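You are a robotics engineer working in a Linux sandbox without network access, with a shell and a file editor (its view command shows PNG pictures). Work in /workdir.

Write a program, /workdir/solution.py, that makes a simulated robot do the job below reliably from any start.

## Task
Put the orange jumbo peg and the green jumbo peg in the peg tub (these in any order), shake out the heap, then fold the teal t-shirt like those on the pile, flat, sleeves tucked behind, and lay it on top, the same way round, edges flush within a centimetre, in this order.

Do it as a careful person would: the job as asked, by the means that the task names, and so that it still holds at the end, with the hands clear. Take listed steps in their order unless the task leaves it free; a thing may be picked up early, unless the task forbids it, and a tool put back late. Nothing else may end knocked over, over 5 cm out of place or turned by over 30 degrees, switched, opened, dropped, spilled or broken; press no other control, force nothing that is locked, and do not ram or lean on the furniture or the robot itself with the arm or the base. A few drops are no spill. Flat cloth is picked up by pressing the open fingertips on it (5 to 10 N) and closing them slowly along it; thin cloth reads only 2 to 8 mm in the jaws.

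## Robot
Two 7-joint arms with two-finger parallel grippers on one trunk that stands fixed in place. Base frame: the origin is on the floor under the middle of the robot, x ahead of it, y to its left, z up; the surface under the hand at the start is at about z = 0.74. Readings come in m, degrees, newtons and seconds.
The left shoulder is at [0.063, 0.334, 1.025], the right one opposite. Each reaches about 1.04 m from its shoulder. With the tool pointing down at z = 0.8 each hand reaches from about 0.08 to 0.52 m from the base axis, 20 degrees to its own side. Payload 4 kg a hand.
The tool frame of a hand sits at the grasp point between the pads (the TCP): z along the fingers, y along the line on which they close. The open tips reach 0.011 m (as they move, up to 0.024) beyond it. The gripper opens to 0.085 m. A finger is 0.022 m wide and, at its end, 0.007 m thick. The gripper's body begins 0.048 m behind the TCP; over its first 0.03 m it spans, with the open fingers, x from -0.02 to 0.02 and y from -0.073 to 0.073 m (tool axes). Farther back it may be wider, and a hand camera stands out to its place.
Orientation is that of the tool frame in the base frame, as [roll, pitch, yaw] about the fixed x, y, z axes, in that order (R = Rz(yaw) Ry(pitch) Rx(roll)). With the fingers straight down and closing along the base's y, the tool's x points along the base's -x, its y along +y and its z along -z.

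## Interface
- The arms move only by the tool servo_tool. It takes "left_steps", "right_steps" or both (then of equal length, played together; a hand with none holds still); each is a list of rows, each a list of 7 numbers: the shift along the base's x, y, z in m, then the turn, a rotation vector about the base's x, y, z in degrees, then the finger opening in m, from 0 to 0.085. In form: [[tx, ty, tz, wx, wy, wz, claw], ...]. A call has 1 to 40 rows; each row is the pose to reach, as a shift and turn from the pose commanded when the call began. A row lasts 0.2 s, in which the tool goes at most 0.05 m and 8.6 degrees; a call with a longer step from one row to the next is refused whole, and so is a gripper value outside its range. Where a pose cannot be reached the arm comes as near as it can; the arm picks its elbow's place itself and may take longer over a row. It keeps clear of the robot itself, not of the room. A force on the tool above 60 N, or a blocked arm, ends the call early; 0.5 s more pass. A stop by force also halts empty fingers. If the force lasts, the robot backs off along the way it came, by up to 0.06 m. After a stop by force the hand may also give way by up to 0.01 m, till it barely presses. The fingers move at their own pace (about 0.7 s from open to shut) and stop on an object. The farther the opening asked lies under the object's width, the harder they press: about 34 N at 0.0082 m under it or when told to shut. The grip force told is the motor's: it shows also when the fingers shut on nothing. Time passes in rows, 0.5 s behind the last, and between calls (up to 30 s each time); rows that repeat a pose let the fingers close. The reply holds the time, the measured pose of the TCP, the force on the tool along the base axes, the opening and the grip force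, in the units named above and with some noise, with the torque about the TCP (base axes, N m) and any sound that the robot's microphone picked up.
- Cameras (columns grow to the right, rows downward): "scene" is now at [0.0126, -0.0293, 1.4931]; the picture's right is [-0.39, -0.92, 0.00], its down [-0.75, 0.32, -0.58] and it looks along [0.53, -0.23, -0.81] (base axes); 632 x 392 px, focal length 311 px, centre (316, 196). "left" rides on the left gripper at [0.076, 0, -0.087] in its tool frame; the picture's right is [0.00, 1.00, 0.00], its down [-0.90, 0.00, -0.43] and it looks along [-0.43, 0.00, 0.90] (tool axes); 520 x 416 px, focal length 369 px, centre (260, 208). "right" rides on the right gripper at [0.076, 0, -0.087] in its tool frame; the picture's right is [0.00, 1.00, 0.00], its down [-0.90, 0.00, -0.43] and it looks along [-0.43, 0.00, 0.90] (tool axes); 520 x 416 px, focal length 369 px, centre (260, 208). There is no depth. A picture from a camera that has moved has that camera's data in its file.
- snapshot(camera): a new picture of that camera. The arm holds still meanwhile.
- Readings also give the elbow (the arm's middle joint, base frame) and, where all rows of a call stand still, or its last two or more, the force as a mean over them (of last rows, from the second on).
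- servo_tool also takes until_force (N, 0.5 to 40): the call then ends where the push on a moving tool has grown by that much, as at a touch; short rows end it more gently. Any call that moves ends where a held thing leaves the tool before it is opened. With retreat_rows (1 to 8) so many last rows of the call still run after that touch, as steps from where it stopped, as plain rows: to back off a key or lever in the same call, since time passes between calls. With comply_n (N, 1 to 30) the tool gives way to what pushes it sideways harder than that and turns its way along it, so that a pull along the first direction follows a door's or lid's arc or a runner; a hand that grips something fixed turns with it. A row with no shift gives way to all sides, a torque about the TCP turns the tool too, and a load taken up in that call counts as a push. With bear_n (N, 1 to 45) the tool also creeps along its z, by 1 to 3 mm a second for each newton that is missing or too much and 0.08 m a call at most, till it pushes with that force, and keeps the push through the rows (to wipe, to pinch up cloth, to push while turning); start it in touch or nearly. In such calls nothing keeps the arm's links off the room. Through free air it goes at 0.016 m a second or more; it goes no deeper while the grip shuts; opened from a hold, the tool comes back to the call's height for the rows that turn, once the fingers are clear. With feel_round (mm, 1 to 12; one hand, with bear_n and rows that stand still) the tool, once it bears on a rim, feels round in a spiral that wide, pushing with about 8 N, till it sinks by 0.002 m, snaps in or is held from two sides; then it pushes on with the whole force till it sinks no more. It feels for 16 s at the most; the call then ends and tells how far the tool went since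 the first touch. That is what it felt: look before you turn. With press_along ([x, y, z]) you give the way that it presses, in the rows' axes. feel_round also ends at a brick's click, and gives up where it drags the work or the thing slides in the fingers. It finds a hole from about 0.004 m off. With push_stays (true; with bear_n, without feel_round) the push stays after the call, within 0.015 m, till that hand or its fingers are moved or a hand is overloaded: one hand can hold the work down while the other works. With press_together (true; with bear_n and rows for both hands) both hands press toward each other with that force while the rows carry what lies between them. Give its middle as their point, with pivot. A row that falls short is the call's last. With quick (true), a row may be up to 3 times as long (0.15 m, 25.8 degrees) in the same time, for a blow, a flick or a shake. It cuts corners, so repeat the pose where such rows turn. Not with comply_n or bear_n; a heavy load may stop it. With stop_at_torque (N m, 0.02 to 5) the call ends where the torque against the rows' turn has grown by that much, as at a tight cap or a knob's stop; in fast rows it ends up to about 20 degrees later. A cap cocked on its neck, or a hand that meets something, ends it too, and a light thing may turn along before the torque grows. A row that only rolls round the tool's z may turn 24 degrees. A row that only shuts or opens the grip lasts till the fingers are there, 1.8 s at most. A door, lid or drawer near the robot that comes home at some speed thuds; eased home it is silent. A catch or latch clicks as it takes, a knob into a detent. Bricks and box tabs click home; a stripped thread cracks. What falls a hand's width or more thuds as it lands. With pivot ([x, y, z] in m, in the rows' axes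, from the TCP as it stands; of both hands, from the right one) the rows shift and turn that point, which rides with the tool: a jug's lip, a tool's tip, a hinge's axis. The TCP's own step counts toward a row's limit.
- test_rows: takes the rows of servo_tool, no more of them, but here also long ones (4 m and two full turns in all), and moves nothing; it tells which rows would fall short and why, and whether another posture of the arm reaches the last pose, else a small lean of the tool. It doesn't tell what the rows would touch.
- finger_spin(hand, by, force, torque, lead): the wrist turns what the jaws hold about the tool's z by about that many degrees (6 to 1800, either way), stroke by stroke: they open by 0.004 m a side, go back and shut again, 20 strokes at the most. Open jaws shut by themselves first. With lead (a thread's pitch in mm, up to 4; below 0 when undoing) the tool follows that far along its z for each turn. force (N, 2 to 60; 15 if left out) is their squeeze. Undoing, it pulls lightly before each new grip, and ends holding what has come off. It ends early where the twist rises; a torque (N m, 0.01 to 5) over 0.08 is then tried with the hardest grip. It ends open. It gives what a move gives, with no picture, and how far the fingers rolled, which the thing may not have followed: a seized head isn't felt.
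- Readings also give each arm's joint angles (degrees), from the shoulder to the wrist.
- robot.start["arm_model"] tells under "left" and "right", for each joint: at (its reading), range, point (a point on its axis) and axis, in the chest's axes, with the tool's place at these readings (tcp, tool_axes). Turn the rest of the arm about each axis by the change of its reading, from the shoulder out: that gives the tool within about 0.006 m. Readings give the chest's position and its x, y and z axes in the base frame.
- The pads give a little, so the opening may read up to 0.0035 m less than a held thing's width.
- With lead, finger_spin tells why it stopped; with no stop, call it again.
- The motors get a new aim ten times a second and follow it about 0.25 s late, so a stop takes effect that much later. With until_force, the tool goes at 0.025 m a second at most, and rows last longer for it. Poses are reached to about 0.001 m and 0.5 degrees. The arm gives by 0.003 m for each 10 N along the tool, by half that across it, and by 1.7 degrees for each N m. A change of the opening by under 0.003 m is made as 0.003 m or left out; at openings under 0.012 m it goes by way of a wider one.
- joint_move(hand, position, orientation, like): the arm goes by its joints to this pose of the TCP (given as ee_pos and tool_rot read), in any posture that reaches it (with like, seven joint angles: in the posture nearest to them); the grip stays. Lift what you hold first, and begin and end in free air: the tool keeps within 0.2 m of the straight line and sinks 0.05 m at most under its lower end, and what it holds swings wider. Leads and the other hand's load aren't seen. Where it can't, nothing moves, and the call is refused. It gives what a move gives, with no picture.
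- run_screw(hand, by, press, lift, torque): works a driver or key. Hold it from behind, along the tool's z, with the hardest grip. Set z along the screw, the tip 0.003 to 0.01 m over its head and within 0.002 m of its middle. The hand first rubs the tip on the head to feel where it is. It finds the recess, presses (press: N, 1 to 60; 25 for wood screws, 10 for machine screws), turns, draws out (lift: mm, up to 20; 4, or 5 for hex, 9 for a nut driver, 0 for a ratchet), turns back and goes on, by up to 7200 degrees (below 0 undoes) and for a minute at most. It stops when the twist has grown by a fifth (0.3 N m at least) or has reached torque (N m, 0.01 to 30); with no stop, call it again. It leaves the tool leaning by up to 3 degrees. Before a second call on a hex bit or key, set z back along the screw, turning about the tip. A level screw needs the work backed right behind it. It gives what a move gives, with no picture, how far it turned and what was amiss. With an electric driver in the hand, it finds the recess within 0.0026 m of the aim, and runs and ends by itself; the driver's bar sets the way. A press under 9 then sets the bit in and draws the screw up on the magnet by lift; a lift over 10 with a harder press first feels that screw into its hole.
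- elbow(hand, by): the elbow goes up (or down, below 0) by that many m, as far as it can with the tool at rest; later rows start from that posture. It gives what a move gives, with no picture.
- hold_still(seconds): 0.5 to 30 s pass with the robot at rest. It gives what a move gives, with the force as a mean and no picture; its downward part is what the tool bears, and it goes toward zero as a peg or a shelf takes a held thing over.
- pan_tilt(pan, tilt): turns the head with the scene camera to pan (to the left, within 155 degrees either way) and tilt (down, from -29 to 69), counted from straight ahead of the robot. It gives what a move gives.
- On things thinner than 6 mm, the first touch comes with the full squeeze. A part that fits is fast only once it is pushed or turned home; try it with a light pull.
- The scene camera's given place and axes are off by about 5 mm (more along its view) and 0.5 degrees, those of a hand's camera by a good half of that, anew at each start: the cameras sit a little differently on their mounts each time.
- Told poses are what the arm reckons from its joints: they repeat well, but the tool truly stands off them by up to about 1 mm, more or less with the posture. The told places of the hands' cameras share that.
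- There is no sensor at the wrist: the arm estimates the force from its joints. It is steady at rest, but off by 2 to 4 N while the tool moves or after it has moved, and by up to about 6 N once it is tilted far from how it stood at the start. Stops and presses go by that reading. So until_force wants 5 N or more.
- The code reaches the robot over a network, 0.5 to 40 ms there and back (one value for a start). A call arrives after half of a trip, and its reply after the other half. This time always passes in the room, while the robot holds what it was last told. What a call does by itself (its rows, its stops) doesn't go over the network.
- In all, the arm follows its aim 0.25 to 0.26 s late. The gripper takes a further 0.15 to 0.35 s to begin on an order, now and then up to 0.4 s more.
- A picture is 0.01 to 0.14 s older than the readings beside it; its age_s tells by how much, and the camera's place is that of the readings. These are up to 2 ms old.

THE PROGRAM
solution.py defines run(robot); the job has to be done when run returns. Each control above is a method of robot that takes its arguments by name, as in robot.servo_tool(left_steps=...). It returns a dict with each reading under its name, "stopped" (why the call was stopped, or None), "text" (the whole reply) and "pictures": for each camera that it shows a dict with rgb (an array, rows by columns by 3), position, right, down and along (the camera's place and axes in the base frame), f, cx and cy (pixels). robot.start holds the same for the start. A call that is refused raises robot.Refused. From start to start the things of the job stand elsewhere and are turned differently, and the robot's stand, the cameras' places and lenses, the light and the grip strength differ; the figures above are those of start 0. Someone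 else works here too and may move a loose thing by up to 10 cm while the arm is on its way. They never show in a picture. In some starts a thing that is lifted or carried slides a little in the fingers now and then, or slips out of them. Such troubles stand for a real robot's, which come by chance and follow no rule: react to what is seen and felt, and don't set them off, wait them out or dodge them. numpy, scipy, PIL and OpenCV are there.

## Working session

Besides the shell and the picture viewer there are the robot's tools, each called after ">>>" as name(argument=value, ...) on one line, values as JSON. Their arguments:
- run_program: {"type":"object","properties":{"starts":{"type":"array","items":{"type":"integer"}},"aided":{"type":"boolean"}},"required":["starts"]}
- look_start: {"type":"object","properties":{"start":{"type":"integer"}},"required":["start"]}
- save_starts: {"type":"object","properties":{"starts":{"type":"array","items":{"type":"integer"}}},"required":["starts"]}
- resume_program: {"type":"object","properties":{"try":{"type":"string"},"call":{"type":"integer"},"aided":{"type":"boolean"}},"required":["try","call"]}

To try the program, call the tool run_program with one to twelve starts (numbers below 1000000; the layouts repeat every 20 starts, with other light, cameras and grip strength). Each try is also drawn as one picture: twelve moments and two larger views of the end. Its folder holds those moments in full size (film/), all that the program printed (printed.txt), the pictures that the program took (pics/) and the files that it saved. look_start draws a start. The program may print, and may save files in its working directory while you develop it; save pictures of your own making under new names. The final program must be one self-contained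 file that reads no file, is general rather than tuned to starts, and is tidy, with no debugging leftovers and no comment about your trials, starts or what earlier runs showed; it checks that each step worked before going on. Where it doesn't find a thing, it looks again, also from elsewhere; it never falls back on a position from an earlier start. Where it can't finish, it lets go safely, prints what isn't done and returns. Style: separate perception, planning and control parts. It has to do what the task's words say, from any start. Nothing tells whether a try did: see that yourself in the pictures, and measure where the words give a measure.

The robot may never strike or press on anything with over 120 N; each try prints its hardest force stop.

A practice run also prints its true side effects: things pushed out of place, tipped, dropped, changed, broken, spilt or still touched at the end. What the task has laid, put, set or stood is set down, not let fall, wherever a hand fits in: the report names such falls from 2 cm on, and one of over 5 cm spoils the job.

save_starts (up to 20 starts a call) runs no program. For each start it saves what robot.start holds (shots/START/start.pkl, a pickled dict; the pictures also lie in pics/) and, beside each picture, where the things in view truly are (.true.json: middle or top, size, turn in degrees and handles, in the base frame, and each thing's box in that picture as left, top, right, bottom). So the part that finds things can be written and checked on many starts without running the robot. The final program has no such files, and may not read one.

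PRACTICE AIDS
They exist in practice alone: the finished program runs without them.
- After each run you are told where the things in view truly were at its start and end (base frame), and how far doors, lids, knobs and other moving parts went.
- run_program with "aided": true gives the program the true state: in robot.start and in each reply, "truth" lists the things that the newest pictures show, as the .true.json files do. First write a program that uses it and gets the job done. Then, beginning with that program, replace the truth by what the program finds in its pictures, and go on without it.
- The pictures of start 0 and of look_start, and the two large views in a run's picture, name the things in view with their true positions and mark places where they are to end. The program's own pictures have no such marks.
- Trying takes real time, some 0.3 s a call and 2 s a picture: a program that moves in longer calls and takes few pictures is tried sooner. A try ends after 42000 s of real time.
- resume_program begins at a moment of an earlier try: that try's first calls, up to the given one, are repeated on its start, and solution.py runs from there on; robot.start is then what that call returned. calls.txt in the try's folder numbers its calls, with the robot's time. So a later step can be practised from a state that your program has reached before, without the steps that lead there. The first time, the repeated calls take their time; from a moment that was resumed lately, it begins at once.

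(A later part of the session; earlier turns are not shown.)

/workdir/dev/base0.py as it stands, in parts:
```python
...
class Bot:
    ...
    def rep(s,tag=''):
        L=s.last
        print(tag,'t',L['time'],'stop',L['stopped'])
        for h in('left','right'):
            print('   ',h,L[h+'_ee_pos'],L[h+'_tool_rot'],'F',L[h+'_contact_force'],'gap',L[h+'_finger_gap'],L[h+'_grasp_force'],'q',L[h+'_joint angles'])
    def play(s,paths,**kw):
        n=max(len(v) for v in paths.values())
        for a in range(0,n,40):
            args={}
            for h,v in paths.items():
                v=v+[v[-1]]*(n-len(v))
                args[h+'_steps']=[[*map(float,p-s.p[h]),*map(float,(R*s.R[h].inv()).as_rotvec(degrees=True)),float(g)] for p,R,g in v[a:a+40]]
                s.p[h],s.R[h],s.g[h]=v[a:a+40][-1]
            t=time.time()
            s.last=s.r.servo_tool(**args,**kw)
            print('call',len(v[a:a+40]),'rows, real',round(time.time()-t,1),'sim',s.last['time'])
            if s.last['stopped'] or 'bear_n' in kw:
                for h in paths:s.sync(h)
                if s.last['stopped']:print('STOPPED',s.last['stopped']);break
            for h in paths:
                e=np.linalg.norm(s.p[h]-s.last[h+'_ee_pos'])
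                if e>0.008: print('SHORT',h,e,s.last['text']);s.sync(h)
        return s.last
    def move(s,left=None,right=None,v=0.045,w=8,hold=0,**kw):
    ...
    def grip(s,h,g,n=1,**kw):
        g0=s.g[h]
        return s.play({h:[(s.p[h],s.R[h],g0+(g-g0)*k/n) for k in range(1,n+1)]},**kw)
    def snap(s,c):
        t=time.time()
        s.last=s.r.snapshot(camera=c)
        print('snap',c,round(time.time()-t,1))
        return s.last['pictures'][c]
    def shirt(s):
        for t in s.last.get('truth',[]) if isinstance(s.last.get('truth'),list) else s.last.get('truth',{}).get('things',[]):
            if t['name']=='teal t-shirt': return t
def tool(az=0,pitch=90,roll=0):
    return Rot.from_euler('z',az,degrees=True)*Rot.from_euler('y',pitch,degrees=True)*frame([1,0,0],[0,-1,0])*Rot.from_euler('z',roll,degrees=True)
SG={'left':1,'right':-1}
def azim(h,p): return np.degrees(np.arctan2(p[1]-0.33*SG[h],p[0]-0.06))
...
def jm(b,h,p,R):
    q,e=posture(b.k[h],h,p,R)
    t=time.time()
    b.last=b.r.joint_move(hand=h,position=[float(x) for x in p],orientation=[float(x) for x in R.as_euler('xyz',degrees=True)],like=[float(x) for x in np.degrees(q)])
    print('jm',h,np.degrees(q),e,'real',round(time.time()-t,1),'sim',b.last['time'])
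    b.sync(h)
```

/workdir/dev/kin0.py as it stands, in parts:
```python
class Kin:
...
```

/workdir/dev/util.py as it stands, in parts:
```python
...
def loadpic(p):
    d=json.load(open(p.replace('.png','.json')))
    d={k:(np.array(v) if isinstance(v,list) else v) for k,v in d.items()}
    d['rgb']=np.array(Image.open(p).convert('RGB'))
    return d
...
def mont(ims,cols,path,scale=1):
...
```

>>> run_program(starts=[8,9,4,18], aided=true)

```text
start 8: the program ran to its end; ended at 35 s after 10 calls; force stops 0; side effects: child tee is still touched; picture: runs/003_start8/film.png
truly, at the start (base frame, m): jumbo peg middle [0.47, -0.33, 0.756], turned -65.0 degrees; peg tub top [0.565, -0.295, 0.752], turned -70.0 degrees; jumbo peg middle [0.415, -0.35, 0.756], turned -76.0 degrees; teal t-shirt middle [0.523, 0.0, 0.775], its own corners (two of the hem, then the upper outer ends) [[0.567, -0.007, 0.741], [0.517, -0.027, 0.742], [0.407, -0.009, 0.741], [0.563, 0.058, 0.741]], the middle of its top edge [0.494, 0.001, 0.796], 18% lying open; peg tub middle [0.565, -0.295, 0.77], turned -70.0 degrees; small wooden board middle [0.509, -0.315, 0.744], turned -70.0 degrees; folded pink t-shirt middle [0.397, 0.281, 0.771], turned -89.0 degrees
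truly, at the end (base frame, m): jumbo peg middle [0.47, -0.33, 0.756], turned -65.0 degrees; peg tub top [0.565, -0.295, 0.752], turned -70.0 degrees; jumbo peg middle [0.415, -0.35, 0.756], turned -76.0 degrees; teal t-shirt middle [0.563, 0.029, 1.282], its own corners (two of the hem, then the upper outer ends) [[0.599, 0.026, 1.135], [0.584, 0.047, 1.153], [0.52, 0.049, 1.188], [0.624, 0.097, 1.251]], the middle of its top edge [0.506, 0.007, 1.29], 13% lying open; folded pink t-shirt middle [0.397, 0.281, 0.771], turned -89.0 degrees; folded yellow t-shirt middle [0.405, 0.283, 0.75], turned -91.0 degrees
jm left [  0.623 -20.324  26.67  118.236 -14.235  59.503  51.309] 1.9533643503709202e-06 real 2.9 sim 5.3
jm right [-4.742  3.88  -1.25  92.539  0.086 83.577 23.473] 6.61327377264463e-05 real 5.2 sim 15.0
call 10 rows, real 1.8 sim 19.4
 t 19.4 stop None
    left [0.3497, 0.3998, 1.0999] [-180.0, -29.9, -20.1] F [-1.8, -0.3, -2.1] gap 0.0852 0.1 q [1.1, -20.3, 26.9, 118.2, -14.0, 59.6, 51.1]
    right [0.523, -0.0011, 0.9007] [179.9, 0.1, 35.6] F [0.3, -0.7, -1.2] gap 0.0852 0.0 q [29.5, 42.7, -11.1, 71.7, 8.3, 66.6, -5.5]
call 3 rows, real 8.8 sim 21.3
call 1 rows, real 52.4 sim 26.8
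 t 26.8 stop None
    left [0.3496, 0.3998, 1.0999] [-180.0, -29.9, -20.1] F [-1.9, -0.4, -2.4] gap 0.0852 0.1 q [1.1, -20.3, 26.9, 118.2, -14.0, 59.6, 51.1]
    right [0.5229, 0.0001, 0.8192] [179.9, 0.2, 35.6] F [0.5, -1.0, 0.2] gap 0.0065 10.9 q [30.0, 48.4, -10.2, 76.8, 9.3, 55.8, -6.4]
call 5 rows, real 15.8 sim 28.3
 t 28.3 stop None
    left [0.3497, 0.3999, 1.0999] [-180.0, -29.9, -20.1] F [-0.8, -0.5, -2.6] gap 0.0852 0.1 q [1.1, -20.3, 26.9, 118.2, -14.0, 59.6, 51.1]
    right [0.5223, -0.0005, 0.9999] [-180.0, 0.1, 35.6] F [0.5, 0.0, -2.0] gap 0.0065 11.3 q [30.0, 38.5, -11.3, 60.7, 7.1, 81.6, -4.3]
call 9 rows, real 64.1 sim 34.9
 t 34.9 stop None
    left [0.3233, 0.3002, 1.0002] [-179.7, -70.2, -56.2] F [-2.7, -2.7, 1.2] gap 0.0852 0.0 q [-99.9, 32.0, -46.9, 143.2, -52.0, 57.4, 154.3]
    right [0.5231, -0.0006, 1.3499] [180.0, -69.8, 35.7] F [2.0, -1.4, 0.5] gap 0.0065 11.4 q [20.8, -4.7, -12.5, 92.2, -6.8, 22.8, 6.2]
snap scene 0.6
{'name': 'teal t-shirt', 'centre': [0.563, 0.029, 1.282], 'corners': [[0.497, -0.015, 1.333], [0.552, -0.06, 1.194], [0.647, 0.081, 1.259], [0.572, 0.117, 1.288]], 'top_z': 1.399, 'own_corners': [[0.598, 0.025, 1.135], [0.583, 0.046, 1.153], [0.519, 0.049, 1.189], [0.624, 0.097, 1.25]], 'lies_open': 0.13, 'neck': [0.506, 0.007, 1.29]}
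snap left 0.7

start 9: the program ran to its end; ended at 35 s after 10 calls; force stops 0; side effects: child tee is still touched; picture: runs/003_start9/film.png
truly, at the start (base frame, m): jumbo peg middle [0.469, -0.33, 0.756], turned -87.0 degrees; peg tub top [0.571, -0.334, 0.752], turned -92.0 degrees; jumbo peg middle [0.411, -0.328, 0.756], turned -98.0 degrees; teal t-shirt middle [0.519, -0.003, 0.772], its own corners (two of the hem, then the upper outer ends) [[0.515, 0.076, 0.741], [0.524, 0.004, 0.741], [0.421, -0.052, 0.741], [0.596, 0.052, 0.741]], the middle of its top edge [0.497, -0.087, 0.745], 21% lying open; peg tub middle [0.571, -0.334, 0.77], turned -92.0 degrees; small wooden board middle [0.511, -0.332, 0.744], turned -92.0 degrees; folded pink t-shirt middle [0.402, 0.247, 0.771], turned -89.0 degrees; folded yellow t-shirt middle [0.41, 0.249, 0.75], turned -90.0 degrees
truly, at the end (base frame, m): jumbo peg middle [0.469, -0.33, 0.756], turned -87.0 degrees; peg tub top [0.571, -0.334, 0.752], turned -92.0 degrees; jumbo peg middle [0.411, -0.328, 0.756], turned -98.0 degrees; teal t-shirt middle [0.551, 0.025, 1.259], its own corners (two of the hem, then the upper outer ends) [[0.531, 0.062, 1.19], [0.58, 0.047, 1.238], [0.57, -0.017, 1.138], [0.499, 0.071, 1.139]], the middle of its top edge [0.604, 0.006, 1.174], 12% lying open; folded pink t-shirt middle [0.402, 0.247, 0.771], turned -89.0 degrees; folded yellow t-shirt middle [0.41, 0.249, 0.75], turned -90.0 degrees
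jm left [  0.593 -20.27   26.688 118.194 -14.281  59.523  51.396] 1.958830882297038e-06 real 3.0 sim 5.5
jm right [-4.731  3.848 -1.246 92.575  0.092 83.576 23.455] 6.607251215209152e-05 real 4.9 sim 14.7
call 10 rows, real 1.9 sim 19.3
 t 19.3 stop None
    left [0.3502, 0.4003, 1.0999] [179.9, -30.1, -19.8] F [1.2, 0.0, -0.7] gap 0.0852 0.1 q [0.8, -20.4, 26.8, 118.3, -14.2, 59.4, 51.1]
    right [0.5188, -0.0046, 0.9005] [-179.9, 0.1, 35.4] F [-0.7, 1.1, 0.1] gap 0.0852 0.0 q [29.0, 42.0, -11.6, 73.1, 8.4, 65.8, -5.8]
call 3 rows, real 7.9 sim 21.1
call 1 rows, real 50.7 sim 26.6
 t 26.6 stop None
    left [0.3502, 0.4003, 1.1] [179.9, -30.1, -19.8] F [1.1, -0.3, -0.9] gap 0.0852 0.0 q [0.8, -20.4, 26.8, 118.3, -14.2, 59.4, 51.1]
    right [0.519, -0.003, 0.8203] [-179.9, 0.1, 35.4] F [-1.1, -0.1, 1.5] gap 0.0076 5.7 q [29.5, 47.7, -10.6, 78.1, 9.4, 55.1, -6.8]
call 5 rows, real 14.6 sim 28.1
 t 28.1 stop None
    left [0.3502, 0.4003, 1.1] [-180.0, -30.1, -19.8] F [1.1, 0.0, -0.5] gap 0.0852 0.1 q [0.8, -20.4, 26.8, 118.3, -14.2, 59.4, 51.1]
    right [0.5182, -0.0032, 1.0002] [-179.8, 0.0, 35.4] F [-1.0, 1.3, 0.2] gap 0.0076 5.3 q [29.5, 37.6, -11.9, 62.2, 7.1, 80.9, -4.6]
call 9 rows, real 57.3 sim 34.6
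 t 34.6 stop None
    left [0.3193, 0.2962, 0.9994] [-179.9, -70.1, -56.1] F [-1.3, -0.2, -0.5] gap 0.0852 0.1 q [-100.1, 31.6, -46.6, 144.1, -52.1, 57.3, 155.0]
    right [0.5192, -0.0038, 1.3498] [-179.8, -69.9, 35.3] F [-0.4, 1.9, -2.5] gap 0.0072 4.6 q [20.8, -5.5, -12.2, 93.0, -7.3, 22.6, 6.5]
snap scene 0.7
{'name': 'teal t-shirt', 'centre': [0.551, 0.025, 1.259], 'corners': [[0.487, 0.068, 1.159], [0.54, -0.047, 1.273], [0.603, -0.055, 1.217], [0.582, 0.117, 1.17]], 'top_z': 1.372, 'own_corners': [[0.53, 0.061, 1.19], [0.58, 0.047, 1.237], [0.568, -0.018, 1.139], [0.499, 0.071, 1.139]], 'lies_open': 0.12, 'neck': [0.604, 0.004, 1.174]}
snap left 0.5

start 4: the program ran to its end; ended at 24 s after 10 calls; force stops 0; side effects: child tee is still touched; picture: runs/003_start4/film.png
truly, at the start (base frame, m): jumbo peg middle [0.54, -0.23, 0.756], turned -79.0 degrees; peg tub top [0.641, -0.22, 0.752], turned -84.0 degrees; jumbo peg middle [0.482, -0.236, 0.756], turned -90.0 degrees; teal t-shirt middle [0.551, 0.053, 0.772], its own corners (two of the hem, then the upper outer ends) [[0.555, -0.026, 0.741], [0.546, 0.046, 0.741], [0.649, 0.103, 0.741], [0.474, -0.002, 0.741]], the middle of its top edge [0.573, 0.137, 0.745], 20% lying open; small wooden board middle [0.581, -0.226, 0.744], turned -84.0 degrees; peg tub middle [0.641, -0.22, 0.77], turned -84.0 degrees; folded pink t-shirt middle [0.447, 0.332, 0.771], turned -89.0 degrees; folded yellow t-shirt middle [0.455, 0.334, 0.75], turned -91.0 degrees
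truly, at the end (base frame, m): jumbo peg middle [0.54, -0.23, 0.756], turned -79.0 degrees; peg tub top [0.641, -0.22, 0.752], turned -84.0 degrees; jumbo peg middle [0.482, -0.236, 0.756], turned -90.0 degrees; teal t-shirt middle [0.59, 0.076, 1.268], its own corners (two of the hem, then the upper outer ends) [[0.632, 0.037, 1.212], [0.626, 0.08, 1.263], [0.636, 0.14, 1.219], [0.622, 0.044, 1.093]], the middle of its top edge [0.584, 0.152, 1.187], 11% lying open; folded pink t-shirt middle [0.447, 0.332, 0.771], turned -89.0 degrees; folded yellow t-shirt middle [0.455, 0.334, 0.75], turned -91.0 degrees
jm left [  0.579 -20.263  26.629 118.172 -14.286  59.532  51.342] 1.9539080299388855e-06 real 2.9 sim 5.3
jm right [-4.735  3.848 -1.244 92.54   0.081 83.608 23.46 ] 6.613784009701313e-05 real 3.6 sim 12.0
call 11 rows, real 1.5 sim 15.9
 t 15.9 stop None
    left [0.3498, 0.3998, 1.0999] [-179.9, -30.1, -20.0] F [-0.7, -0.7, 0.2] gap 0.0851 0.0 q [-0.4, -20.2, 26.1, 118.3, -14.6, 59.5, 51.8]
    right [0.5517, 0.0529, 0.8991] [-179.8, 0.1, 38.0] F [-1.4, 0.2, -0.5] gap 0.0851 0.1 q [33.1, 50.6, -11.2, 55.8, 8.7, 74.4, -4.6]
call 3 rows, real 3.4 sim 17.1
call 1 rows, real 27.6 sim 20.0
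 t 20.0 stop None
    left [0.35, 0.3998, 1.0999] [-180.0, -30.1, -20.0] F [-0.9, -1.0, 0.2] gap 0.0851 0.0 q [-0.3, -20.2, 26.1, 118.3, -14.7, 59.5, 51.8]
    right [0.5512, 0.0529, 0.82] [-179.7, -0.1, 38.0] F [-0.5, 0.1, 0.6] gap 0.0051 39.2 q [33.0, 54.9, -10.6, 62.1, 9.3, 63.7, -5.2]
call 5 rows, real 23.0 sim 21.5
 t 21.5 stop None
    left [0.35, 0.3998, 1.0999] [-180.0, -30.1, -20.0] F [-0.8, -1.1, 0.4] gap 0.0851 0.0 q [-0.3, -20.2, 26.1, 118.3, -14.7, 59.5, 51.8]
    right [0.5508, 0.0524, 1.0] [-179.7, 0.0, 38.1] F [0.5, 0.5, -1.4] gap 0.0051 38.5 q [33.9, 47.6, -11.0, 43.1, 7.8, 89.8, -3.3]
call 9 rows, real 35.5 sim 23.8
 t 23.8 stop None
    left [0.351, 0.3527, 0.9996] [-179.6, -70.2, -56.8] F [-1.5, -0.7, 0.6] gap 0.0851 0.1 q [64.6, -56.4, 102.5, 135.3, -22.5, 42.1, 115.4]
    right [0.5515, 0.0525, 1.3492] [179.6, -70.0, 38.3] F [-0.8, 1.1, -1.4] gap 0.0051 39.3 q [24.1, 2.9, -14.5, 85.3, 2.3, 21.9, -1.6]
snap scene 1.0
{'name': 'teal t-shirt', 'centre': [0.591, 0.077, 1.268], 'corners': [[0.523, 0.039, 1.288], [0.646, 0.024, 1.245], [0.669, 0.106, 1.329], [0.589, 0.158, 1.276]], 'top_z': 1.388, 'own_corners': [[0.634, 0.037, 1.212], [0.627, 0.081, 1.263], [0.64, 0.143, 1.22], [0.627, 0.046, 1.094]], 'lies_open': 0.11, 'neck': [0.586, 0.154, 1.188]}
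snap left 1.0

start 18: the program ran to its end; ended at 32 s after 10 calls; force stops 0; side effects: child tee is still touched; picture: runs/003_start18/film.png
truly, at the start (base frame, m): jumbo peg middle [0.53, -0.357, 0.756], turned -87.0 degrees; peg tub top [0.632, -0.361, 0.752], turned -92.0 degrees; jumbo peg middle [0.472, -0.354, 0.756], turned -98.0 degrees; teal t-shirt middle [0.547, -0.05, 0.775], its own corners (two of the hem, then the upper outer ends) [[0.503, -0.043, 0.741], [0.553, -0.023, 0.742], [0.663, -0.04, 0.741], [0.507, -0.108, 0.741]], the middle of its top edge [0.577, -0.05, 0.796], 18% lying open; small wooden board middle [0.572, -0.359, 0.744], turned -92.0 degrees; peg tub middle [0.632, -0.361, 0.77], turned -92.0 degrees; folded pink t-shirt middle [0.447, 0.232, 0.771], turned -89.0 degrees; folded yellow t-shirt middle [0.455, 0.234, 0.75], turned -91.0 degrees
truly, at the end (base frame, m): jumbo peg middle [0.53, -0.357, 0.756], turned -87.0 degrees; peg tub top [0.632, -0.361, 0.752], turned -92.0 degrees; jumbo peg middle [0.472, -0.354, 0.756], turned -98.0 degrees; teal t-shirt middle [0.578, -0.029, 1.222], its own corners (two of the hem, then the upper outer ends) [[0.555, 0.005, 1.075], [0.594, 0.034, 1.111], [0.669, -0.004, 1.22], [0.605, -0.086, 1.116]], the middle of its top edge [0.6, -0.036, 1.331], 12% lying open; folded pink t-shirt middle [0.447, 0.232, 0.771], turned -89.0 degrees; folded yellow t-shirt middle [0.455, 0.234, 0.75], turned -91.0 degrees
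1, -61.2, 52.5, 142.6]
left_elbow: [0.0079, 0.469, 1.419]
left hand out of reach, approached as far as the arm can: row 8 (row 8: joint 4 at its end (1 is at the shoulder); short by 0.009 m and 3.0 degrees)
right_ee_pos: [0.5466, -0.0503, 1.3104]
right_tool_rot: [179.7, -62.3, 30.0]
right_contact_force: [0.7, -0.8, 0.4]
right_wrist_torque: [-0.07, 0.12, -0.14]
right_finger_gap: 0.0059
right_grasp_force: 15.7
right_joint angles: [17.6, -3.4, -11.3, 91.6, -2.2, 29.5, 1.9]
right_elbow: [0.0371, -0.343, 1.445]
left joints allow a turn about the tool's z of: [180.0, -320.0]
right joints allow a turn about the tool's z of: [180.0, -180.0]
chest position: [-0.0001, 0.0001, 1.0248]
chest axes: [[1.0, 0.0, 0.0], [0.0, 1.0, 0.0], [0.0, 0.0, 1.0]]
head pan, tilt: [-0.1, 38.0]
SHORT right 0.03960315643985977 time: 32.1
left_ee_pos: [0.3476, 0.274, 1.0156]
left_tool_rot: [175.4, -63.6, -46.3]
left_contact_force: [1.3, -1.6, 1.0]
left_wrist_torque: [0.17, 0.3, 0.06]
left_finger_gap: 0.0851
left_grasp_force: 0.0
left_joint angles: [-107.1, 21.4, -64.9, 145.1, -61.2, 52.5, 142.6]
left_elbow: [0.0079, 0.469, 1.419]
left hand out of reach, approached as far as the arm can: row 8 (row 8: joint 4 at its end (1 is at the shoulder); short by 0.009 m and 3.0 degrees)
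right_ee_pos: [0.5466, -0.0503, 1.3104]
right_tool_rot: [179.7, -62.3, 30.0]
right_contact_force: [0.7, -0.8, 0.4]
right_wrist_torque: [-0.07, 0.12, -0.14]
right_finger_gap: 0.0059
right_grasp_force: 15.7
right_joint angles: [17.6, -3.4, -11.3, 91.6, -2.2, 29.5, 1.9]
right_elbow: [0.0371, -0.343, 1.445]
left joints allow a turn about the tool's z of: [180.0, -320.0]
right joints allow a turn about the tool's z of: [180.0, -180.0]
chest position: [-0.0001, 0.0001, 1.0248]
chest axes: [[1.0, 0.0, 0.0], [0.0, 1.0, 0.0], [0.0, 0.0, 1.0]]
head pan, tilt: [-0.1, 38.0]
 t 32.1 stop None
    left [0.3476, 0.274, 1.0156] [175.4, -63.6, -46.3] F [1.3, -1.6, 1.0] gap 0.0851 0.0 q [-107.1, 21.4, -64.9, 145.1, -61.2, 52.5, 142.6]
    right [0.5466, -0.0503, 1.3104] [179.7, -62.3, 30.0] F [0.7, -0.8, 0.4] gap 0.0059 15.7 q [17.6, -3.4, -11.3, 91.6, -2.2, 29.5, 1.9]
snap scene 1.0
{'name': 'teal t-shirt', 'centre': [0.578, -0.029, 1.222], 'corners': [[0.516, -0.081, 1.258], [0.592, -0.099, 1.13], [0.671, -0.009, 1.233], [0.568, 0.056, 1.119]], 'top_z': 1.346, 'own_corners': [[0.556, 0.005, 1.076], [0.593, 0.036, 1.112], [0.668, -0.004, 1.219], [0.605, -0.086, 1.116]], 'lies_open': 0.12, 'neck': [0.6, -0.035, 1.332]}
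snap left 0.8
```

```bash
cd /workdir; ls runs; for d in runs/00[3-9]*; do echo $d; stat -c %y $d/printed.txt; cut -c1-330 $d/printed.txt; done
```

```text
002_start8
003_start18
003_start4
003_start8
003_start9
runs/003_start18
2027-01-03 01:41:30.078456303 +0000
jm left [  0.582 -20.254  26.619 118.192 -14.291  59.487  51.341] 1.9576415051167383e-06 real 2.6 sim 4.9
jm right [-4.758  3.876 -1.233 92.549  0.095 83.57  23.486] 6.615824878424756e-05 real 4.8 sim 14.4
call 9 rows, real 1.3 sim 17.9
 t 17.9 stop None
    left [0.35, 0.4, 1.1003] [179.9, -30.2, -20.1] F [0.4, -1.2, -0.3] gap 0.0851 0.0 q [0.7, -20.3, 26.9, 118.2, -14.5, 59.5, 51.7]
    right [0.5467, -0.0482, 0.899] [179.9, 0.2, 30.1] F [-0.1, -1.2, 0.7] gap 0.0851 0.1 q [24.9, 41.9, -9.6, 73.2, 7.2, 65.6, -5.0]
call 3 rows, real 3.9 sim 19.0
call 1 rows, real 50.4 sim 24.5
 t 24.5 stop None
    left [0.3501, 0.3999, 1.1003] [179.9, -30.2, -20.1] F [1.0, -0.9, -0.4] gap 0.0851 0.2 q [0.7, -20.3, 26.9, 118.2, -14.5, 59.6, 51.7]
    right [0.5466, -0.0497, 0.8198] [179.7, 0.0, 30.0] F [0.3, -3.3, -0.5] gap 0.0059 16.8 q [25.2, 47.3, -8.7, 78.8, 8.2, 54.5, -5.9]
call 5 rows, real 15.3 sim 26.1
 t 26.1 stop None
    left [0.3502, 0.3999, 1.1003] [179.9, -30.2, -20.1] F [-0.1, -0.4, -0.3] gap 0.0851 0.1 q [0.7, -20.3, 26.9, 118.2, -14.5, 59.5, 51.7]
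    right [0.5464, -0.0495, 1.0003] [179.7, -0.1, 30.0] F [-0.5, -0.4, -0.7] gap 0.0059 16.0 q [25.2, 37.2, -9.7, 62.7, 6.2, 80.5, -3.9]
call 9 rows, real 55.1 sim 32.1
SHORT left 0.028630752697056408 time: 32.1
left_ee_pos: [0.3476, 0.274, 1.0156]
left_tool_rot: [175.4, -63.6, -46.3]
left_contact_force: [1.3, -1.6, 1.0]
left_wrist_torque: [0.17, 0.3, 0.06]
left_finger_gap: 0.0851
left_grasp_force: 0.0
left_joint angles: [-107.1, 21.4, -64.9, 145.1, -61.2, 52.5, 142.6]
left_elbow: [0.0079, 0.469, 1.419]
left hand out of reach, approached as far as the arm can: row 8 (row 8: joint 4 at its end (1 is at the shoulder); short by 0.009 m and 3.0 degrees)
right_ee_pos: [0.5466, -0.0503, 1.3104]
right_tool_rot: [179.7, -62.3, 30.0]
right_contact_force: [0.7, -0.8, 0.4]
right_wrist_torque: [-0.07, 0.12, -0.14]
right_finger_gap: 0.0059
right_grasp_force: 15.7
right_joint angles: [17.6, -3.4, -11.3, 91.6, -2.2, 29.5, 1.9]
right_elbow: [0.0371, -0.343, 1.445]
left joints allow a turn about the tool's z of: [180.0, -320.0]
right joints allow a turn about the tool's z of: [180.0, -180.0]
chest position: [-0.0001, 0.0001, 1.0248]
chest axes: [[1.0, 0.0, 0.0], [0.0, 1.0, 0.0], [0.0, 0.0, 1.0]]
head pan, tilt: [-0.1, 38.0]
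SHORT right 0.03960315643985977 time: 32.1
left_ee_pos: [0.3476, 0.274, 1.0156]
left_tool_rot: [175.4, -63.6, -46.3]
left_contact_force: [1.3, -1.6, 1.0]
left_wrist_torque: [0.17, 0.3, 0.06]
left_finger_gap: 0.0851
left_grasp_force: 0.0
left_joint angles: [-107.1, 21.4, -64.9, 145.1, -61.2, 52.5, 142.6]
left_elbow: [0.0079, 0.469, 1.419]
left hand out of reach, approached as far as the arm can: row 8 (row 8: joint 4 at its end (1 is at the shoulder); short by 0.009 m and 3.0 degrees)
right_ee_pos: [0.5466, -0.0503, 1.3104]
right_tool_rot: [179.7, -62.3, 30.0]
right_contact_force: [0.7, -0.8, 0.4]
right_wrist_torque: [-0.07, 0.12, -0.14]
right_finger_gap: 0.0059
right_grasp_force: 15.7
right_joint angles: [17.6, -3.4, -11.3, 91.6, -2.2, 29.5, 1.9]
right_elbow: [0.0371, -0.343, 1.445]
left joints allow a turn about the tool's z of: [180.0, -320.0]
right joints allow a turn about the tool's z of: [180.0, -180.0]
chest position: [-0.0001, 0.0001, 1.0248]
chest axes: [[1.0, 0.0, 0.0], [0.0, 1.0, 0.0], [0.0, 0.0, 1.0]]
head pan, tilt: [-0.1, 38.0]
 t 32.1 stop None
    left [0.3476, 0.274, 1.0156] [175.4, -63.6, -46.3] F [1.3, -1.6, 1.0] gap 0.0851 0.0 q [-107.1, 21.4, -64.9, 145.1, -61.2, 52.5, 142.6]
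    right [0.5466, -0.0503, 1.3104] [179.7, -62.3, 30.0] F [0.7, -0.8, 0.4] gap 0.0059 15.7 q [17.6, -3.4, -11.3, 91.6, -2.2, 29.5, 1.9]
snap scene 1.0
{'name': 'teal t-shirt', 'centre': [0.578, -0.029, 1.222], 'corners': [[0.516, -0.081, 1.258], [0.592, -0.099, 1.13], [0.671, -0.009, 1.233], [0.568, 0.056, 1.119]], 'top_z': 1.346, 'own_corners': [[0.556, 0.005, 1.076], [0.593, 0.036, 1.112], [0.668, -0.004, 1.219], [0.605, -0.086, 1.116]], 'lies_open': 0.12, 'neck': [0.6, -0.0
snap left 0.8
runs/003_start4
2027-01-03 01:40:54.918454820 +0000
jm left [  0.579 -20.263  26.629 118.172 -14.286  59.532  51.342] 1.9539080299388855e-06 real 2.9 sim 5.3
jm right [-4.735  3.848 -1.244 92.54   0.081 83.608 23.46 ] 6.613784009701313e-05 real 3.6 sim 12.0
call 11 rows, real 1.5 sim 15.9
 t 15.9 stop None
    left [0.3498, 0.3998, 1.0999] [-179.9, -30.1, -20.0] F [-0.7, -0.7, 0.2] gap 0.0851 0.0 q [-0.4, -20.2, 26.1, 118.3, -14.6, 59.5, 51.8]
    right [0.5517, 0.0529, 0.8991] [-179.8, 0.1, 38.0] F [-1.4, 0.2, -0.5] gap 0.0851 0.1 q [33.1, 50.6, -11.2, 55.8, 8.7, 74.4, -4.6]
call 3 rows, real 3.4 sim 17.1
call 1 rows, real 27.6 sim 20.0
 t 20.0 stop None
    left [0.35, 0.3998, 1.0999] [-180.0, -30.1, -20.0] F [-0.9, -1.0, 0.2] gap 0.0851 0.0 q [-0.3, -20.2, 26.1, 118.3, -14.7, 59.5, 51.8]
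    right [0.5512, 0.0529, 0.82] [-179.7, -0.1, 38.0] F [-0.5, 0.1, 0.6] gap 0.0051 39.2 q [33.0, 54.9, -10.6, 62.1, 9.3, 63.7, -5.2]
call 5 rows, real 23.0 sim 21.5
 t 21.5 stop None
    left [0.35, 0.3998, 1.0999] [-180.0, -30.1, -20.0] F [-0.8, -1.1, 0.4] gap 0.0851 0.0 q [-0.3, -20.2, 26.1, 118.3, -14.7, 59.5, 51.8]
    right [0.5508, 0.0524, 1.0] [-179.7, 0.0, 38.1] F [0.5, 0.5, -1.4] gap 0.0051 38.5 q [33.9, 47.6, -11.0, 43.1, 7.8, 89.8, -3.3]
call 9 rows, real 35.5 sim 23.8
 t 23.8 stop None
    left [0.351, 0.3527, 0.9996] [-179.6, -70.2, -56.8] F [-1.5, -0.7, 0.6] gap 0.0851 0.1 q [64.6, -56.4, 102.5, 135.3, -22.5, 42.1, 115.4]
    right [0.5515, 0.0525, 1.3492] [179.6, -70.0, 38.3] F [-0.8, 1.1, -1.4] gap 0.0051 39.3 q [24.1, 2.9, -14.5, 85.3, 2.3, 21.9, -1.6]
snap scene 1.0
{'name': 'teal t-shirt', 'centre': [0.591, 0.077, 1.268], 'corners': [[0.523, 0.039, 1.288], [0.646, 0.024, 1.245], [0.669, 0.106, 1.329], [0.589, 0.158, 1.276]], 'top_z': 1.388, 'own_corners': [[0.634, 0.037, 1.212], [0.627, 0.081, 1.263], [0.64, 0.143, 1.22], [0.627, 0.046, 1.094]], 'lies_open': 0.11, 'neck': [0.586, 0.154, 1.
snap left 1.0
runs/003_start8
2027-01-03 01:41:47.346457032 +0000
jm left [  0.623 -20.324  26.67  118.236 -14.235  59.503  51.309] 1.9533643503709202e-06 real 2.9 sim 5.3
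jm right [-4.742  3.88  -1.25  92.539  0.086 83.577 23.473] 6.61327377264463e-05 real 5.2 sim 15.0
call 10 rows, real 1.8 sim 19.4
 t 19.4 stop None
    left [0.3497, 0.3998, 1.0999] [-180.0, -29.9, -20.1] F [-1.8, -0.3, -2.1] gap 0.0852 0.1 q [1.1, -20.3, 26.9, 118.2, -14.0, 59.6, 51.1]
    right [0.523, -0.0011, 0.9007] [179.9, 0.1, 35.6] F [0.3, -0.7, -1.2] gap 0.0852 0.0 q [29.5, 42.7, -11.1, 71.7, 8.3, 66.6, -5.5]
call 3 rows, real 8.8 sim 21.3
call 1 rows, real 52.4 sim 26.8
 t 26.8 stop None
    left [0.3496, 0.3998, 1.0999] [-180.0, -29.9, -20.1] F [-1.9, -0.4, -2.4] gap 0.0852 0.1 q [1.1, -20.3, 26.9, 118.2, -14.0, 59.6, 51.1]
    right [0.5229, 0.0001, 0.8192] [179.9, 0.2, 35.6] F [0.5, -1.0, 0.2] gap 0.0065 10.9 q [30.0, 48.4, -10.2, 76.8, 9.3, 55.8, -6.4]
call 5 rows, real 15.8 sim 28.3
 t 28.3 stop None
    left [0.3497, 0.3999, 1.0999] [-180.0, -29.9, -20.1] F [-0.8, -0.5, -2.6] gap 0.0852 0.1 q [1.1, -20.3, 26.9, 118.2, -14.0, 59.6, 51.1]
    right [0.5223, -0.0005, 0.9999] [-180.0, 0.1, 35.6] F [0.5, 0.0, -2.0] gap 0.0065 11.3 q [30.0, 38.5, -11.3, 60.7, 7.1, 81.6, -4.3]
call 9 rows, real 64.1 sim 34.9
 t 34.9 stop None
    left [0.3233, 0.3002, 1.0002] [-179.7, -70.2, -56.2] F [-2.7, -2.7, 1.2] gap 0.0852 0.0 q [-99.9, 32.0, -46.9, 143.2, -52.0, 57.4, 154.3]
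    right [0.5231, -0.0006, 1.3499] [180.0, -69.8, 35.7] F [2.0, -1.4, 0.5] gap 0.0065 11.4 q [20.8, -4.7, -12.5, 92.2, -6.8, 22.8, 6.2]
snap scene 0.6
{'name': 'teal t-shirt', 'centre': [0.563, 0.029, 1.282], 'corners': [[0.497, -0.015, 1.333], [0.552, -0.06, 1.194], [0.647, 0.081, 1.259], [0.572, 0.117, 1.288]], 'top_z': 1.399, 'own_corners': [[0.598, 0.025, 1.135], [0.583, 0.046, 1.153], [0.519, 0.049, 1.189], [0.624, 0.097, 1.25]], 'lies_open': 0.13, 'neck': [0.506, 0.007, 
snap left 0.7
runs/003_start9
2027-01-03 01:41:37.026456596 +0000
jm left [  0.593 -20.27   26.688 118.194 -14.281  59.523  51.396] 1.958830882297038e-06 real 3.0 sim 5.5
jm right [-4.731  3.848 -1.246 92.575  0.092 83.576 23.455] 6.607251215209152e-05 real 4.9 sim 14.7
call 10 rows, real 1.9 sim 19.3
 t 19.3 stop None
    left [0.3502, 0.4003, 1.0999] [179.9, -30.1, -19.8] F [1.2, 0.0, -0.7] gap 0.0852 0.1 q [0.8, -20.4, 26.8, 118.3, -14.2, 59.4, 51.1]
    right [0.5188, -0.0046, 0.9005] [-179.9, 0.1, 35.4] F [-0.7, 1.1, 0.1] gap 0.0852 0.0 q [29.0, 42.0, -11.6, 73.1, 8.4, 65.8, -5.8]
call 3 rows, real 7.9 sim 21.1
call 1 rows, real 50.7 sim 26.6
 t 26.6 stop None
    left [0.3502, 0.4003, 1.1] [179.9, -30.1, -19.8] F [1.1, -0.3, -0.9] gap 0.0852 0.0 q [0.8, -20.4, 26.8, 118.3, -14.2, 59.4, 51.1]
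    right [0.519, -0.003, 0.8203] [-179.9, 0.1, 35.4] F [-1.1, -0.1, 1.5] gap 0.0076 5.7 q [29.5, 47.7, -10.6, 78.1, 9.4, 55.1, -6.8]
call 5 rows, real 14.6 sim 28.1
 t 28.1 stop None
    left [0.3502, 0.4003, 1.1] [-180.0, -30.1, -19.8] F [1.1, 0.0, -0.5] gap 0.0852 0.1 q [0.8, -20.4, 26.8, 118.3, -14.2, 59.4, 51.1]
    right [0.5182, -0.0032, 1.0002] [-179.8, 0.0, 35.4] F [-1.0, 1.3, 0.2] gap 0.0076 5.3 q [29.5, 37.6, -11.9, 62.2, 7.1, 80.9, -4.6]
call 9 rows, real 57.3 sim 34.6
 t 34.6 stop None
    left [0.3193, 0.2962, 0.9994] [-179.9, -70.1, -56.1] F [-1.3, -0.2, -0.5] gap 0.0852 0.1 q [-100.1, 31.6, -46.6, 144.1, -52.1, 57.3, 155.0]
    right [0.5192, -0.0038, 1.3498] [-179.8, -69.9, 35.3] F [-0.4, 1.9, -2.5] gap 0.0072 4.6 q [20.8, -5.5, -12.2, 93.0, -7.3, 22.6, 6.5]
snap scene 0.7
{'name': 'teal t-shirt', 'centre': [0.551, 0.025, 1.259], 'corners': [[0.487, 0.068, 1.159], [0.54, -0.047, 1.273], [0.603, -0.055, 1.217], [0.582, 0.117, 1.17]], 'top_z': 1.372, 'own_corners': [[0.53, 0.061, 1.19], [0.58, 0.047, 1.237], [0.568, -0.018, 1.139], [0.499, 0.071, 1.139]], 'lies_open': 0.12, 'neck': [0.604, 0.004, 1.
snap left 0.5
```

```bash
cd /workdir/dev; python3 -c "
from util import *
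ims=[]
for s in [8,9,4,18]:
    d=f'../runs/003_start{s}/pics/'
    ims+=[loadpic(sorted(glob.glob(d+'*scene.png'))[-1])['rgb'],loadpic(sorted(glob.glob(d+'*left.png'))[-1])['rgb']]
mont(ims,4,'../view/a.png',0.65)"
```

```text
(no output)
```

View /workdir/view/a.png

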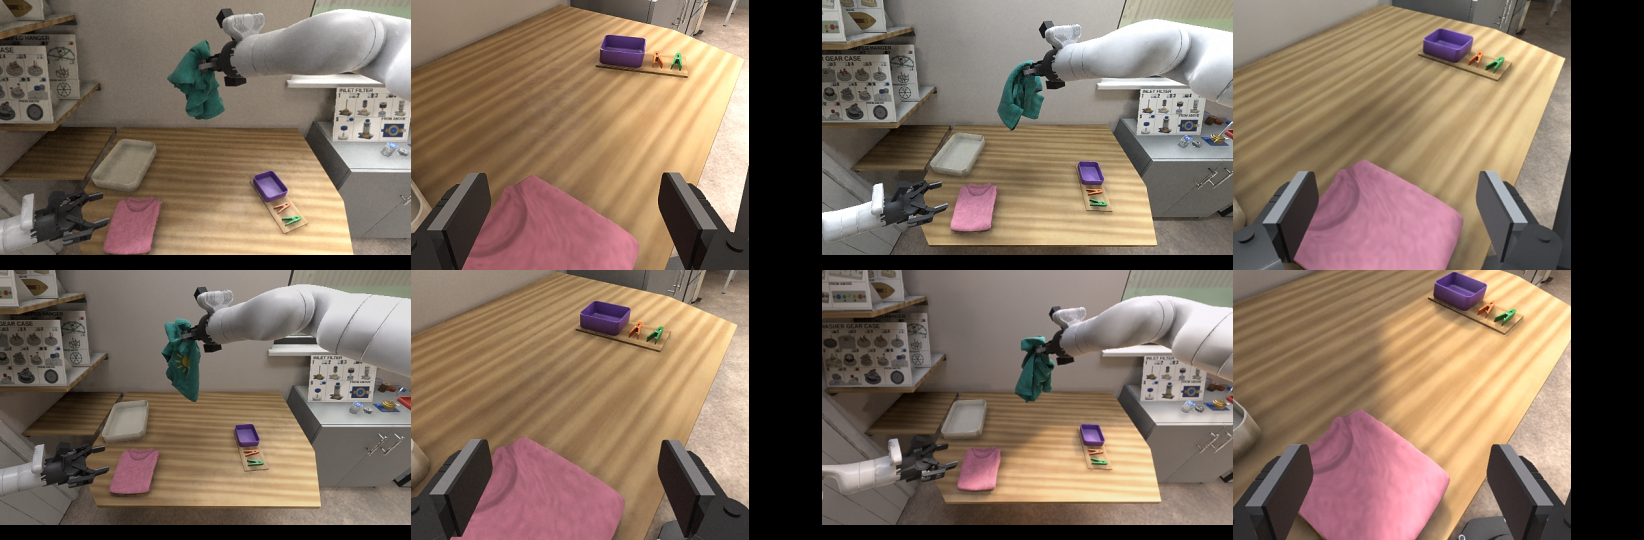

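```bash
cd /workdir; cat >> dev/base0.py <<'E'
_LOG=[]
def print(*a):
    with open('log.txt','a') as f: f.write(' '.join(str(x) for x in a)+'\n')
OTHER={'left':'right','right':'left'}
E
sed -i "s/print('SHORT',h,e,s.last\['text'\])/print('SHORT',h,e,[l for l in s.last['text'].split('\\\\n') if 'reach' in l])/" dev/base0.py
cat dev/base0.py dev/kin0.py > solution.py; cat >> solution.py <<'E'
def T(h,p,pitch,roll=0): return tool(azim(h,p),pitch,roll)
def run(robot):
    b=Bot(robot);b.k={h:Kin(robot.start,h) for h in SG}
    c=np.array(b.shirt()['centre'])
    H=np.array([0.62,c[1],0])
    def wait(h,z):
        d=H[:2]-[0.06,0.33*SG[h]];d/=np.linalg.norm(d)
        p=np.r_[H[:2]-0.13*d+[0,0.05*SG[h]],z];return p
    p=wait('left',1.1)+[0,0.1,0]
    jm(b,'left',p,T('left',p,20))
    jm(b,'right',[0.40,-0.35,1.1],tool(20,90))
    b.last=robot.pan_tilt(pan=0,tilt=35)
    az=azim('right',c)
    b.move(right=([c[0],c[1],0.90],tool(az)))
    b.move(right=([c[0],c[1],0.83],),v=0.03)
    b.grip('right',0)
    b.move(right=([c[0],c[1],1.0],))
    b.move(right=(H+[0,0,1.35],T('right',H,30)));b.rep()
    hold='right'
    for it in range(3):
        o=OTHER[hold]
        b.snap('scene');t=b.shirt();print(t)
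        C=np.array(t['own_corners']);i=C[:,2].argmin();c=C[i];print('corner',i,c)
        R=T(o,c,15);a=R.apply([0,0,1])
        g=c+[0,0,0.012]
        b.move(**{o:(g-0.10*a,R,0.085)});b.snap(o);b.snap('scene')
        c=np.array(b.shirt()['own_corners'])[i];g=c+[0,0,0.012]+0.005*a
        b.move(**{o:(g,R)},v=0.035);b.snap(o)
        b.grip(o,0);b.rep();b.snap(o);b.snap('scene')
        d=np.linalg.norm(b.p[o]-b.p[hold])
        e=np.array([0,0.35*d*SG[o],0])
        b.move(**{o:(H+e+[0,0,1.25],T(o,H+e,20)),hold:(H-e+[0,0,1.25],T(hold,H-e,20))});b.snap('scene');b.rep()
        if it==2:break
        b.grip(hold,0.085)
        p=wait(hold,1.1)+[0,0.1*SG[hold],0]
        b.move(**{hold:(p,T(hold,p,20)),o:(H+[0,0,1.48],T(o,H,20))},hold=3);b.rep()
        hold=o
    for k in range(1,4):
        e=np.array([0,(0.35+0.04*k)*d*SG[o],0])
        b.move(**{o:(H+e+[0,0,1.25],),hold:(H-e+[0,0,1.25],)},hold=2);b.snap('scene');b.rep();print(b.shirt())
E
```

```text
(no output)
```

>>> run_program(starts=[8,9,4,18], aided=true)

```text
start 8: the program crashed; ended at 40 s after 19 calls; force stops 0; side effects: child tee is still touched; picture: runs/004_start8/film.png
truly, at the start (base frame, m): jumbo peg middle [0.47, -0.33, 0.756], turned -65.0 degrees; peg tub top [0.565, -0.295, 0.752], turned -70.0 degrees; jumbo peg middle [0.415, -0.35, 0.756], turned -76.0 degrees; teal t-shirt middle [0.523, 0.0, 0.775], its own corners (two of the hem, then the upper outer ends) [[0.567, -0.007, 0.741], [0.517, -0.027, 0.742], [0.407, -0.009, 0.741], [0.563, 0.058, 0.741]], the middle of its top edge [0.494, 0.001, 0.796], 18% lying open; peg tub middle [0.565, -0.295, 0.77], turned -70.0 degrees; small wooden board middle [0.509, -0.315, 0.744], turned -70.0 degrees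; folded pink t-shirt middle [0.397, 0.281, 0.771], turned -89.0 degrees
truly, at the end (base frame, m): jumbo peg middle [0.47, -0.33, 0.756], turned -65.0 degrees; peg tub top [0.565, -0.295, 0.752], turned -70.0 degrees; jumbo peg middle [0.415, -0.35, 0.756], turned -76.0 degrees; teal t-shirt middle [0.644, -0.013, 1.209], its own corners (two of the hem, then the upper outer ends) [[0.646, 0.094, 1.24], [0.608, 0.115, 1.237], [0.626, -0.026, 1.093], [0.657, 0.054, 1.236]], the middle of its top edge [0.622, -0.082, 1.204], 16% lying open
Traceback (most recent call last):
  File "solution.py", line 140, in run
    b.move(**{o:(H+e+[0,0,1.25],T(o,H+e,20)),hold:(H-e+[0,0,1.25],T(hold,H-e,20))});b.snap('scene');b.rep()
                                                                                                    ~~~~~^^
  File "solution.py", line 19, in rep
    print(tag,'t',L['time'],'stop',L['stopped'])
                  ~^^^^^^^^
KeyError: 'time'

start 9: the program crashed; ended at 41 s after 19 calls; force stops 0; side effects: child tee is still touched; picture: runs/004_start9/film.png
truly, at the start (base frame, m): jumbo peg middle [0.469, -0.33, 0.756], turned -87.0 degrees; peg tub top [0.571, -0.334, 0.752], turned -92.0 degrees; jumbo peg middle [0.411, -0.328, 0.756], turned -98.0 degrees; teal t-shirt middle [0.519, -0.003, 0.772], its own corners (two of the hem, then the upper outer ends) [[0.515, 0.076, 0.741], [0.524, 0.004, 0.741], [0.421, -0.052, 0.741], [0.596, 0.052, 0.741]], the middle of its top edge [0.497, -0.087, 0.745], 21% lying open; peg tub middle [0.571, -0.334, 0.77], turned -92.0 degrees; small wooden board middle [0.511, -0.332, 0.744], turned -92.0 degrees; folded pink t-shirt middle [0.402, 0.247, 0.771], turned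 -89.0 degrees; folded yellow t-shirt middle [0.41, 0.249, 0.75], turned -90.0 degrees
truly, at the end (base frame, m): jumbo peg middle [0.469, -0.33, 0.756], turned -87.0 degrees; peg tub top [0.571, -0.334, 0.752], turned -92.0 degrees; jumbo peg middle [0.411, -0.328, 0.756], turned -98.0 degrees; teal t-shirt middle [0.642, 0.005, 1.231], its own corners (two of the hem, then the upper outer ends) [[0.65, 0.094, 1.249], [0.647, 0.024, 1.248], [0.642, 0.067, 1.241], [0.598, 0.09, 1.253]], the middle of its top edge [0.664, 0.062, 1.143], 16% lying open
Traceback (most recent call last):
  File "solution.py", line 140, in run
    b.move(**{o:(H+e+[0,0,1.25],T(o,H+e,20)),hold:(H-e+[0,0,1.25],T(hold,H-e,20))});b.snap('scene');b.rep()
                                                                                                    ~~~~~^^
  File "solution.py", line 19, in rep
    print(tag,'t',L['time'],'stop',L['stopped'])
                  ~^^^^^^^^
KeyError: 'time'

start 4: the program crashed; ended at 42 s after 19 calls; force stops 0; side effects: child tee is still touched; picture: runs/004_start4/film.png
truly, at the start (base frame, m): jumbo peg middle [0.54, -0.23, 0.756], turned -79.0 degrees; peg tub top [0.641, -0.22, 0.752], turned -84.0 degrees; jumbo peg middle [0.482, -0.236, 0.756], turned -90.0 degrees; teal t-shirt middle [0.551, 0.053, 0.772], its own corners (two of the hem, then the upper outer ends) [[0.555, -0.026, 0.741], [0.546, 0.046, 0.741], [0.649, 0.103, 0.741], [0.474, -0.002, 0.741]], the middle of its top edge [0.573, 0.137, 0.745], 20% lying open; small wooden board middle [0.581, -0.226, 0.744], turned -84.0 degrees; peg tub middle [0.641, -0.22, 0.77], turned -84.0 degrees; folded pink t-shirt middle [0.447, 0.332, 0.771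], turned -89.0 degrees; folded yellow t-shirt middle [0.455, 0.334, 0.75], turned -91.0 degrees
truly, at the end (base frame, m): jumbo peg middle [0.54, -0.23, 0.756], turned -79.0 degrees; peg tub top [0.641, -0.22, 0.752], turned -84.0 degrees; jumbo peg middle [0.482, -0.236, 0.756], turned -90.0 degrees; teal t-shirt middle [0.637, 0.056, 1.23], its own corners (two of the hem, then the upper outer ends) [[0.667, -0.009, 1.084], [0.69, -0.02, 1.146], [0.649, 0.201, 1.194], [0.638, 0.14, 1.249]], the middle of its top edge [0.593, 0.155, 1.272], 20% lying open
Traceback (most recent call last):
  File "solution.py", line 140, in run
    b.move(**{o:(H+e+[0,0,1.25],T(o,H+e,20)),hold:(H-e+[0,0,1.25],T(hold,H-e,20))});b.snap('scene');b.rep()
                                                                                                    ~~~~~^^
  File "solution.py", line 19, in rep
    print(tag,'t',L['time'],'stop',L['stopped'])
                  ~^^^^^^^^
KeyError: 'time'

start 18: the program crashed; ended at 44 s after 19 calls; force stops 0; side effects: child tee is still touched; picture: runs/004_start18/film.png
truly, at the start (base frame, m): jumbo peg middle [0.53, -0.357, 0.756], turned -87.0 degrees; peg tub top [0.632, -0.361, 0.752], turned -92.0 degrees; jumbo peg middle [0.472, -0.354, 0.756], turned -98.0 degrees; teal t-shirt middle [0.547, -0.05, 0.775], its own corners (two of the hem, then the upper outer ends) [[0.503, -0.043, 0.741], [0.553, -0.023, 0.742], [0.663, -0.04, 0.741], [0.507, -0.108, 0.741]], the middle of its top edge [0.577, -0.05, 0.796], 18% lying open; small wooden board middle [0.572, -0.359, 0.744], turned -92.0 degrees; peg tub middle [0.632, -0.361, 0.77], turned -92.0 degrees; folded pink t-shirt middle [0.447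, 0.232, 0.771], turned -89.0 degrees; folded yellow t-shirt middle [0.455, 0.234, 0.75], turned -91.0 degrees
truly, at the end (base frame, m): jumbo peg middle [0.53, -0.357, 0.756], turned -87.0 degrees; peg tub top [0.632, -0.361, 0.752], turned -92.0 degrees; jumbo peg middle [0.472, -0.354, 0.756], turned -98.0 degrees; teal t-shirt middle [0.641, -0.072, 1.194], its own corners (two of the hem, then the upper outer ends) [[0.649, 0.058, 1.238], [0.614, 0.103, 1.189], [0.7, -0.157, 1.084], [0.657, -0.139, 1.046]], the middle of its top edge [0.669, -0.177, 1.254], 21% lying open
Traceback (most recent call last):
  File "solution.py", line 140, in run
    b.move(**{o:(H+e+[0,0,1.25],T(o,H+e,20)),hold:(H-e+[0,0,1.25],T(hold,H-e,20))});b.snap('scene');b.rep()
                                                                                                    ~~~~~^^
  File "solution.py", line 19, in rep
    print(tag,'t',L['time'],'stop',L['stopped'])
                  ~^^^^^^^^
KeyError: 'time'
```

```bash
cd /workdir; ls runs/004_start8; grep -v '^snap\|^call' runs/004_start8/log.txt | cut -c1-420
```

```text
calls.txt
film
film.png
log.txt
pics
printed.txt
solution.py
jm left [ 13.232  -4.558  -0.577 143.889   0.932 -29.334  -0.702] 4.276066305769261e-06 real 4.1 sim 7.9
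jm right [-4.742  3.88  -1.25  92.539  0.086 83.577 23.473] 6.61327377264463e-05 real 5.0 sim 17.6
 t 32.1 stop None
    left [0.5079, 0.216, 1.1001] [179.7, -69.8, -13.8] F [-1.8, -2.2, -3.0] gap 0.0852 0.1 q [12.7, -4.6, -1.3, 143.7, 0.4, -28.9, -0.5]
    right [0.6203, -0.0001, 1.3494] [180.0, -60.0, 30.8] F [1.4, -1.8, -0.3] gap 0.0044 22.6 q [20.9, 10.7, -12.1, 67.4, 4.3, 42.1, -2.3]
{'name': 'teal t-shirt', 'centre': [0.663, 0.021, 1.234], 'corners': [[0.599, -0.003, 1.331], [0.656, -0.064, 1.091], [0.744, 0.075, 1.221], [0.663, 0.092, 1.248]], 'top_z': 1.378, 'own_corners': [[0.73, 0.03, 1.064], [0.69, 0.058, 1.065], [0.616, 0.035, 1.174], [0.719, 0.086, 1.211]], 'lies_open': 0.11, 'neck': [0.616, 0.018, 1.302]}
corner 0 [0.73  0.03  1.064]
 t 38.0 stop None
    left [0.7221, 0.037, 1.0739] [-179.0, -75.0, -25.2] F [-2.1, -2.4, -1.9] gap 0.0036 34.9 q [19.8, 30.9, -5.3, 107.1, -1.5, -32.9, 4.1]
    right [0.6201, -0.0001, 1.3496] [180.0, -60.0, 30.9] F [1.5, -1.3, -0.2] gap 0.0044 22.1 q [20.9, 10.7, -12.1, 67.4, 4.3, 42.2, -2.2]
```

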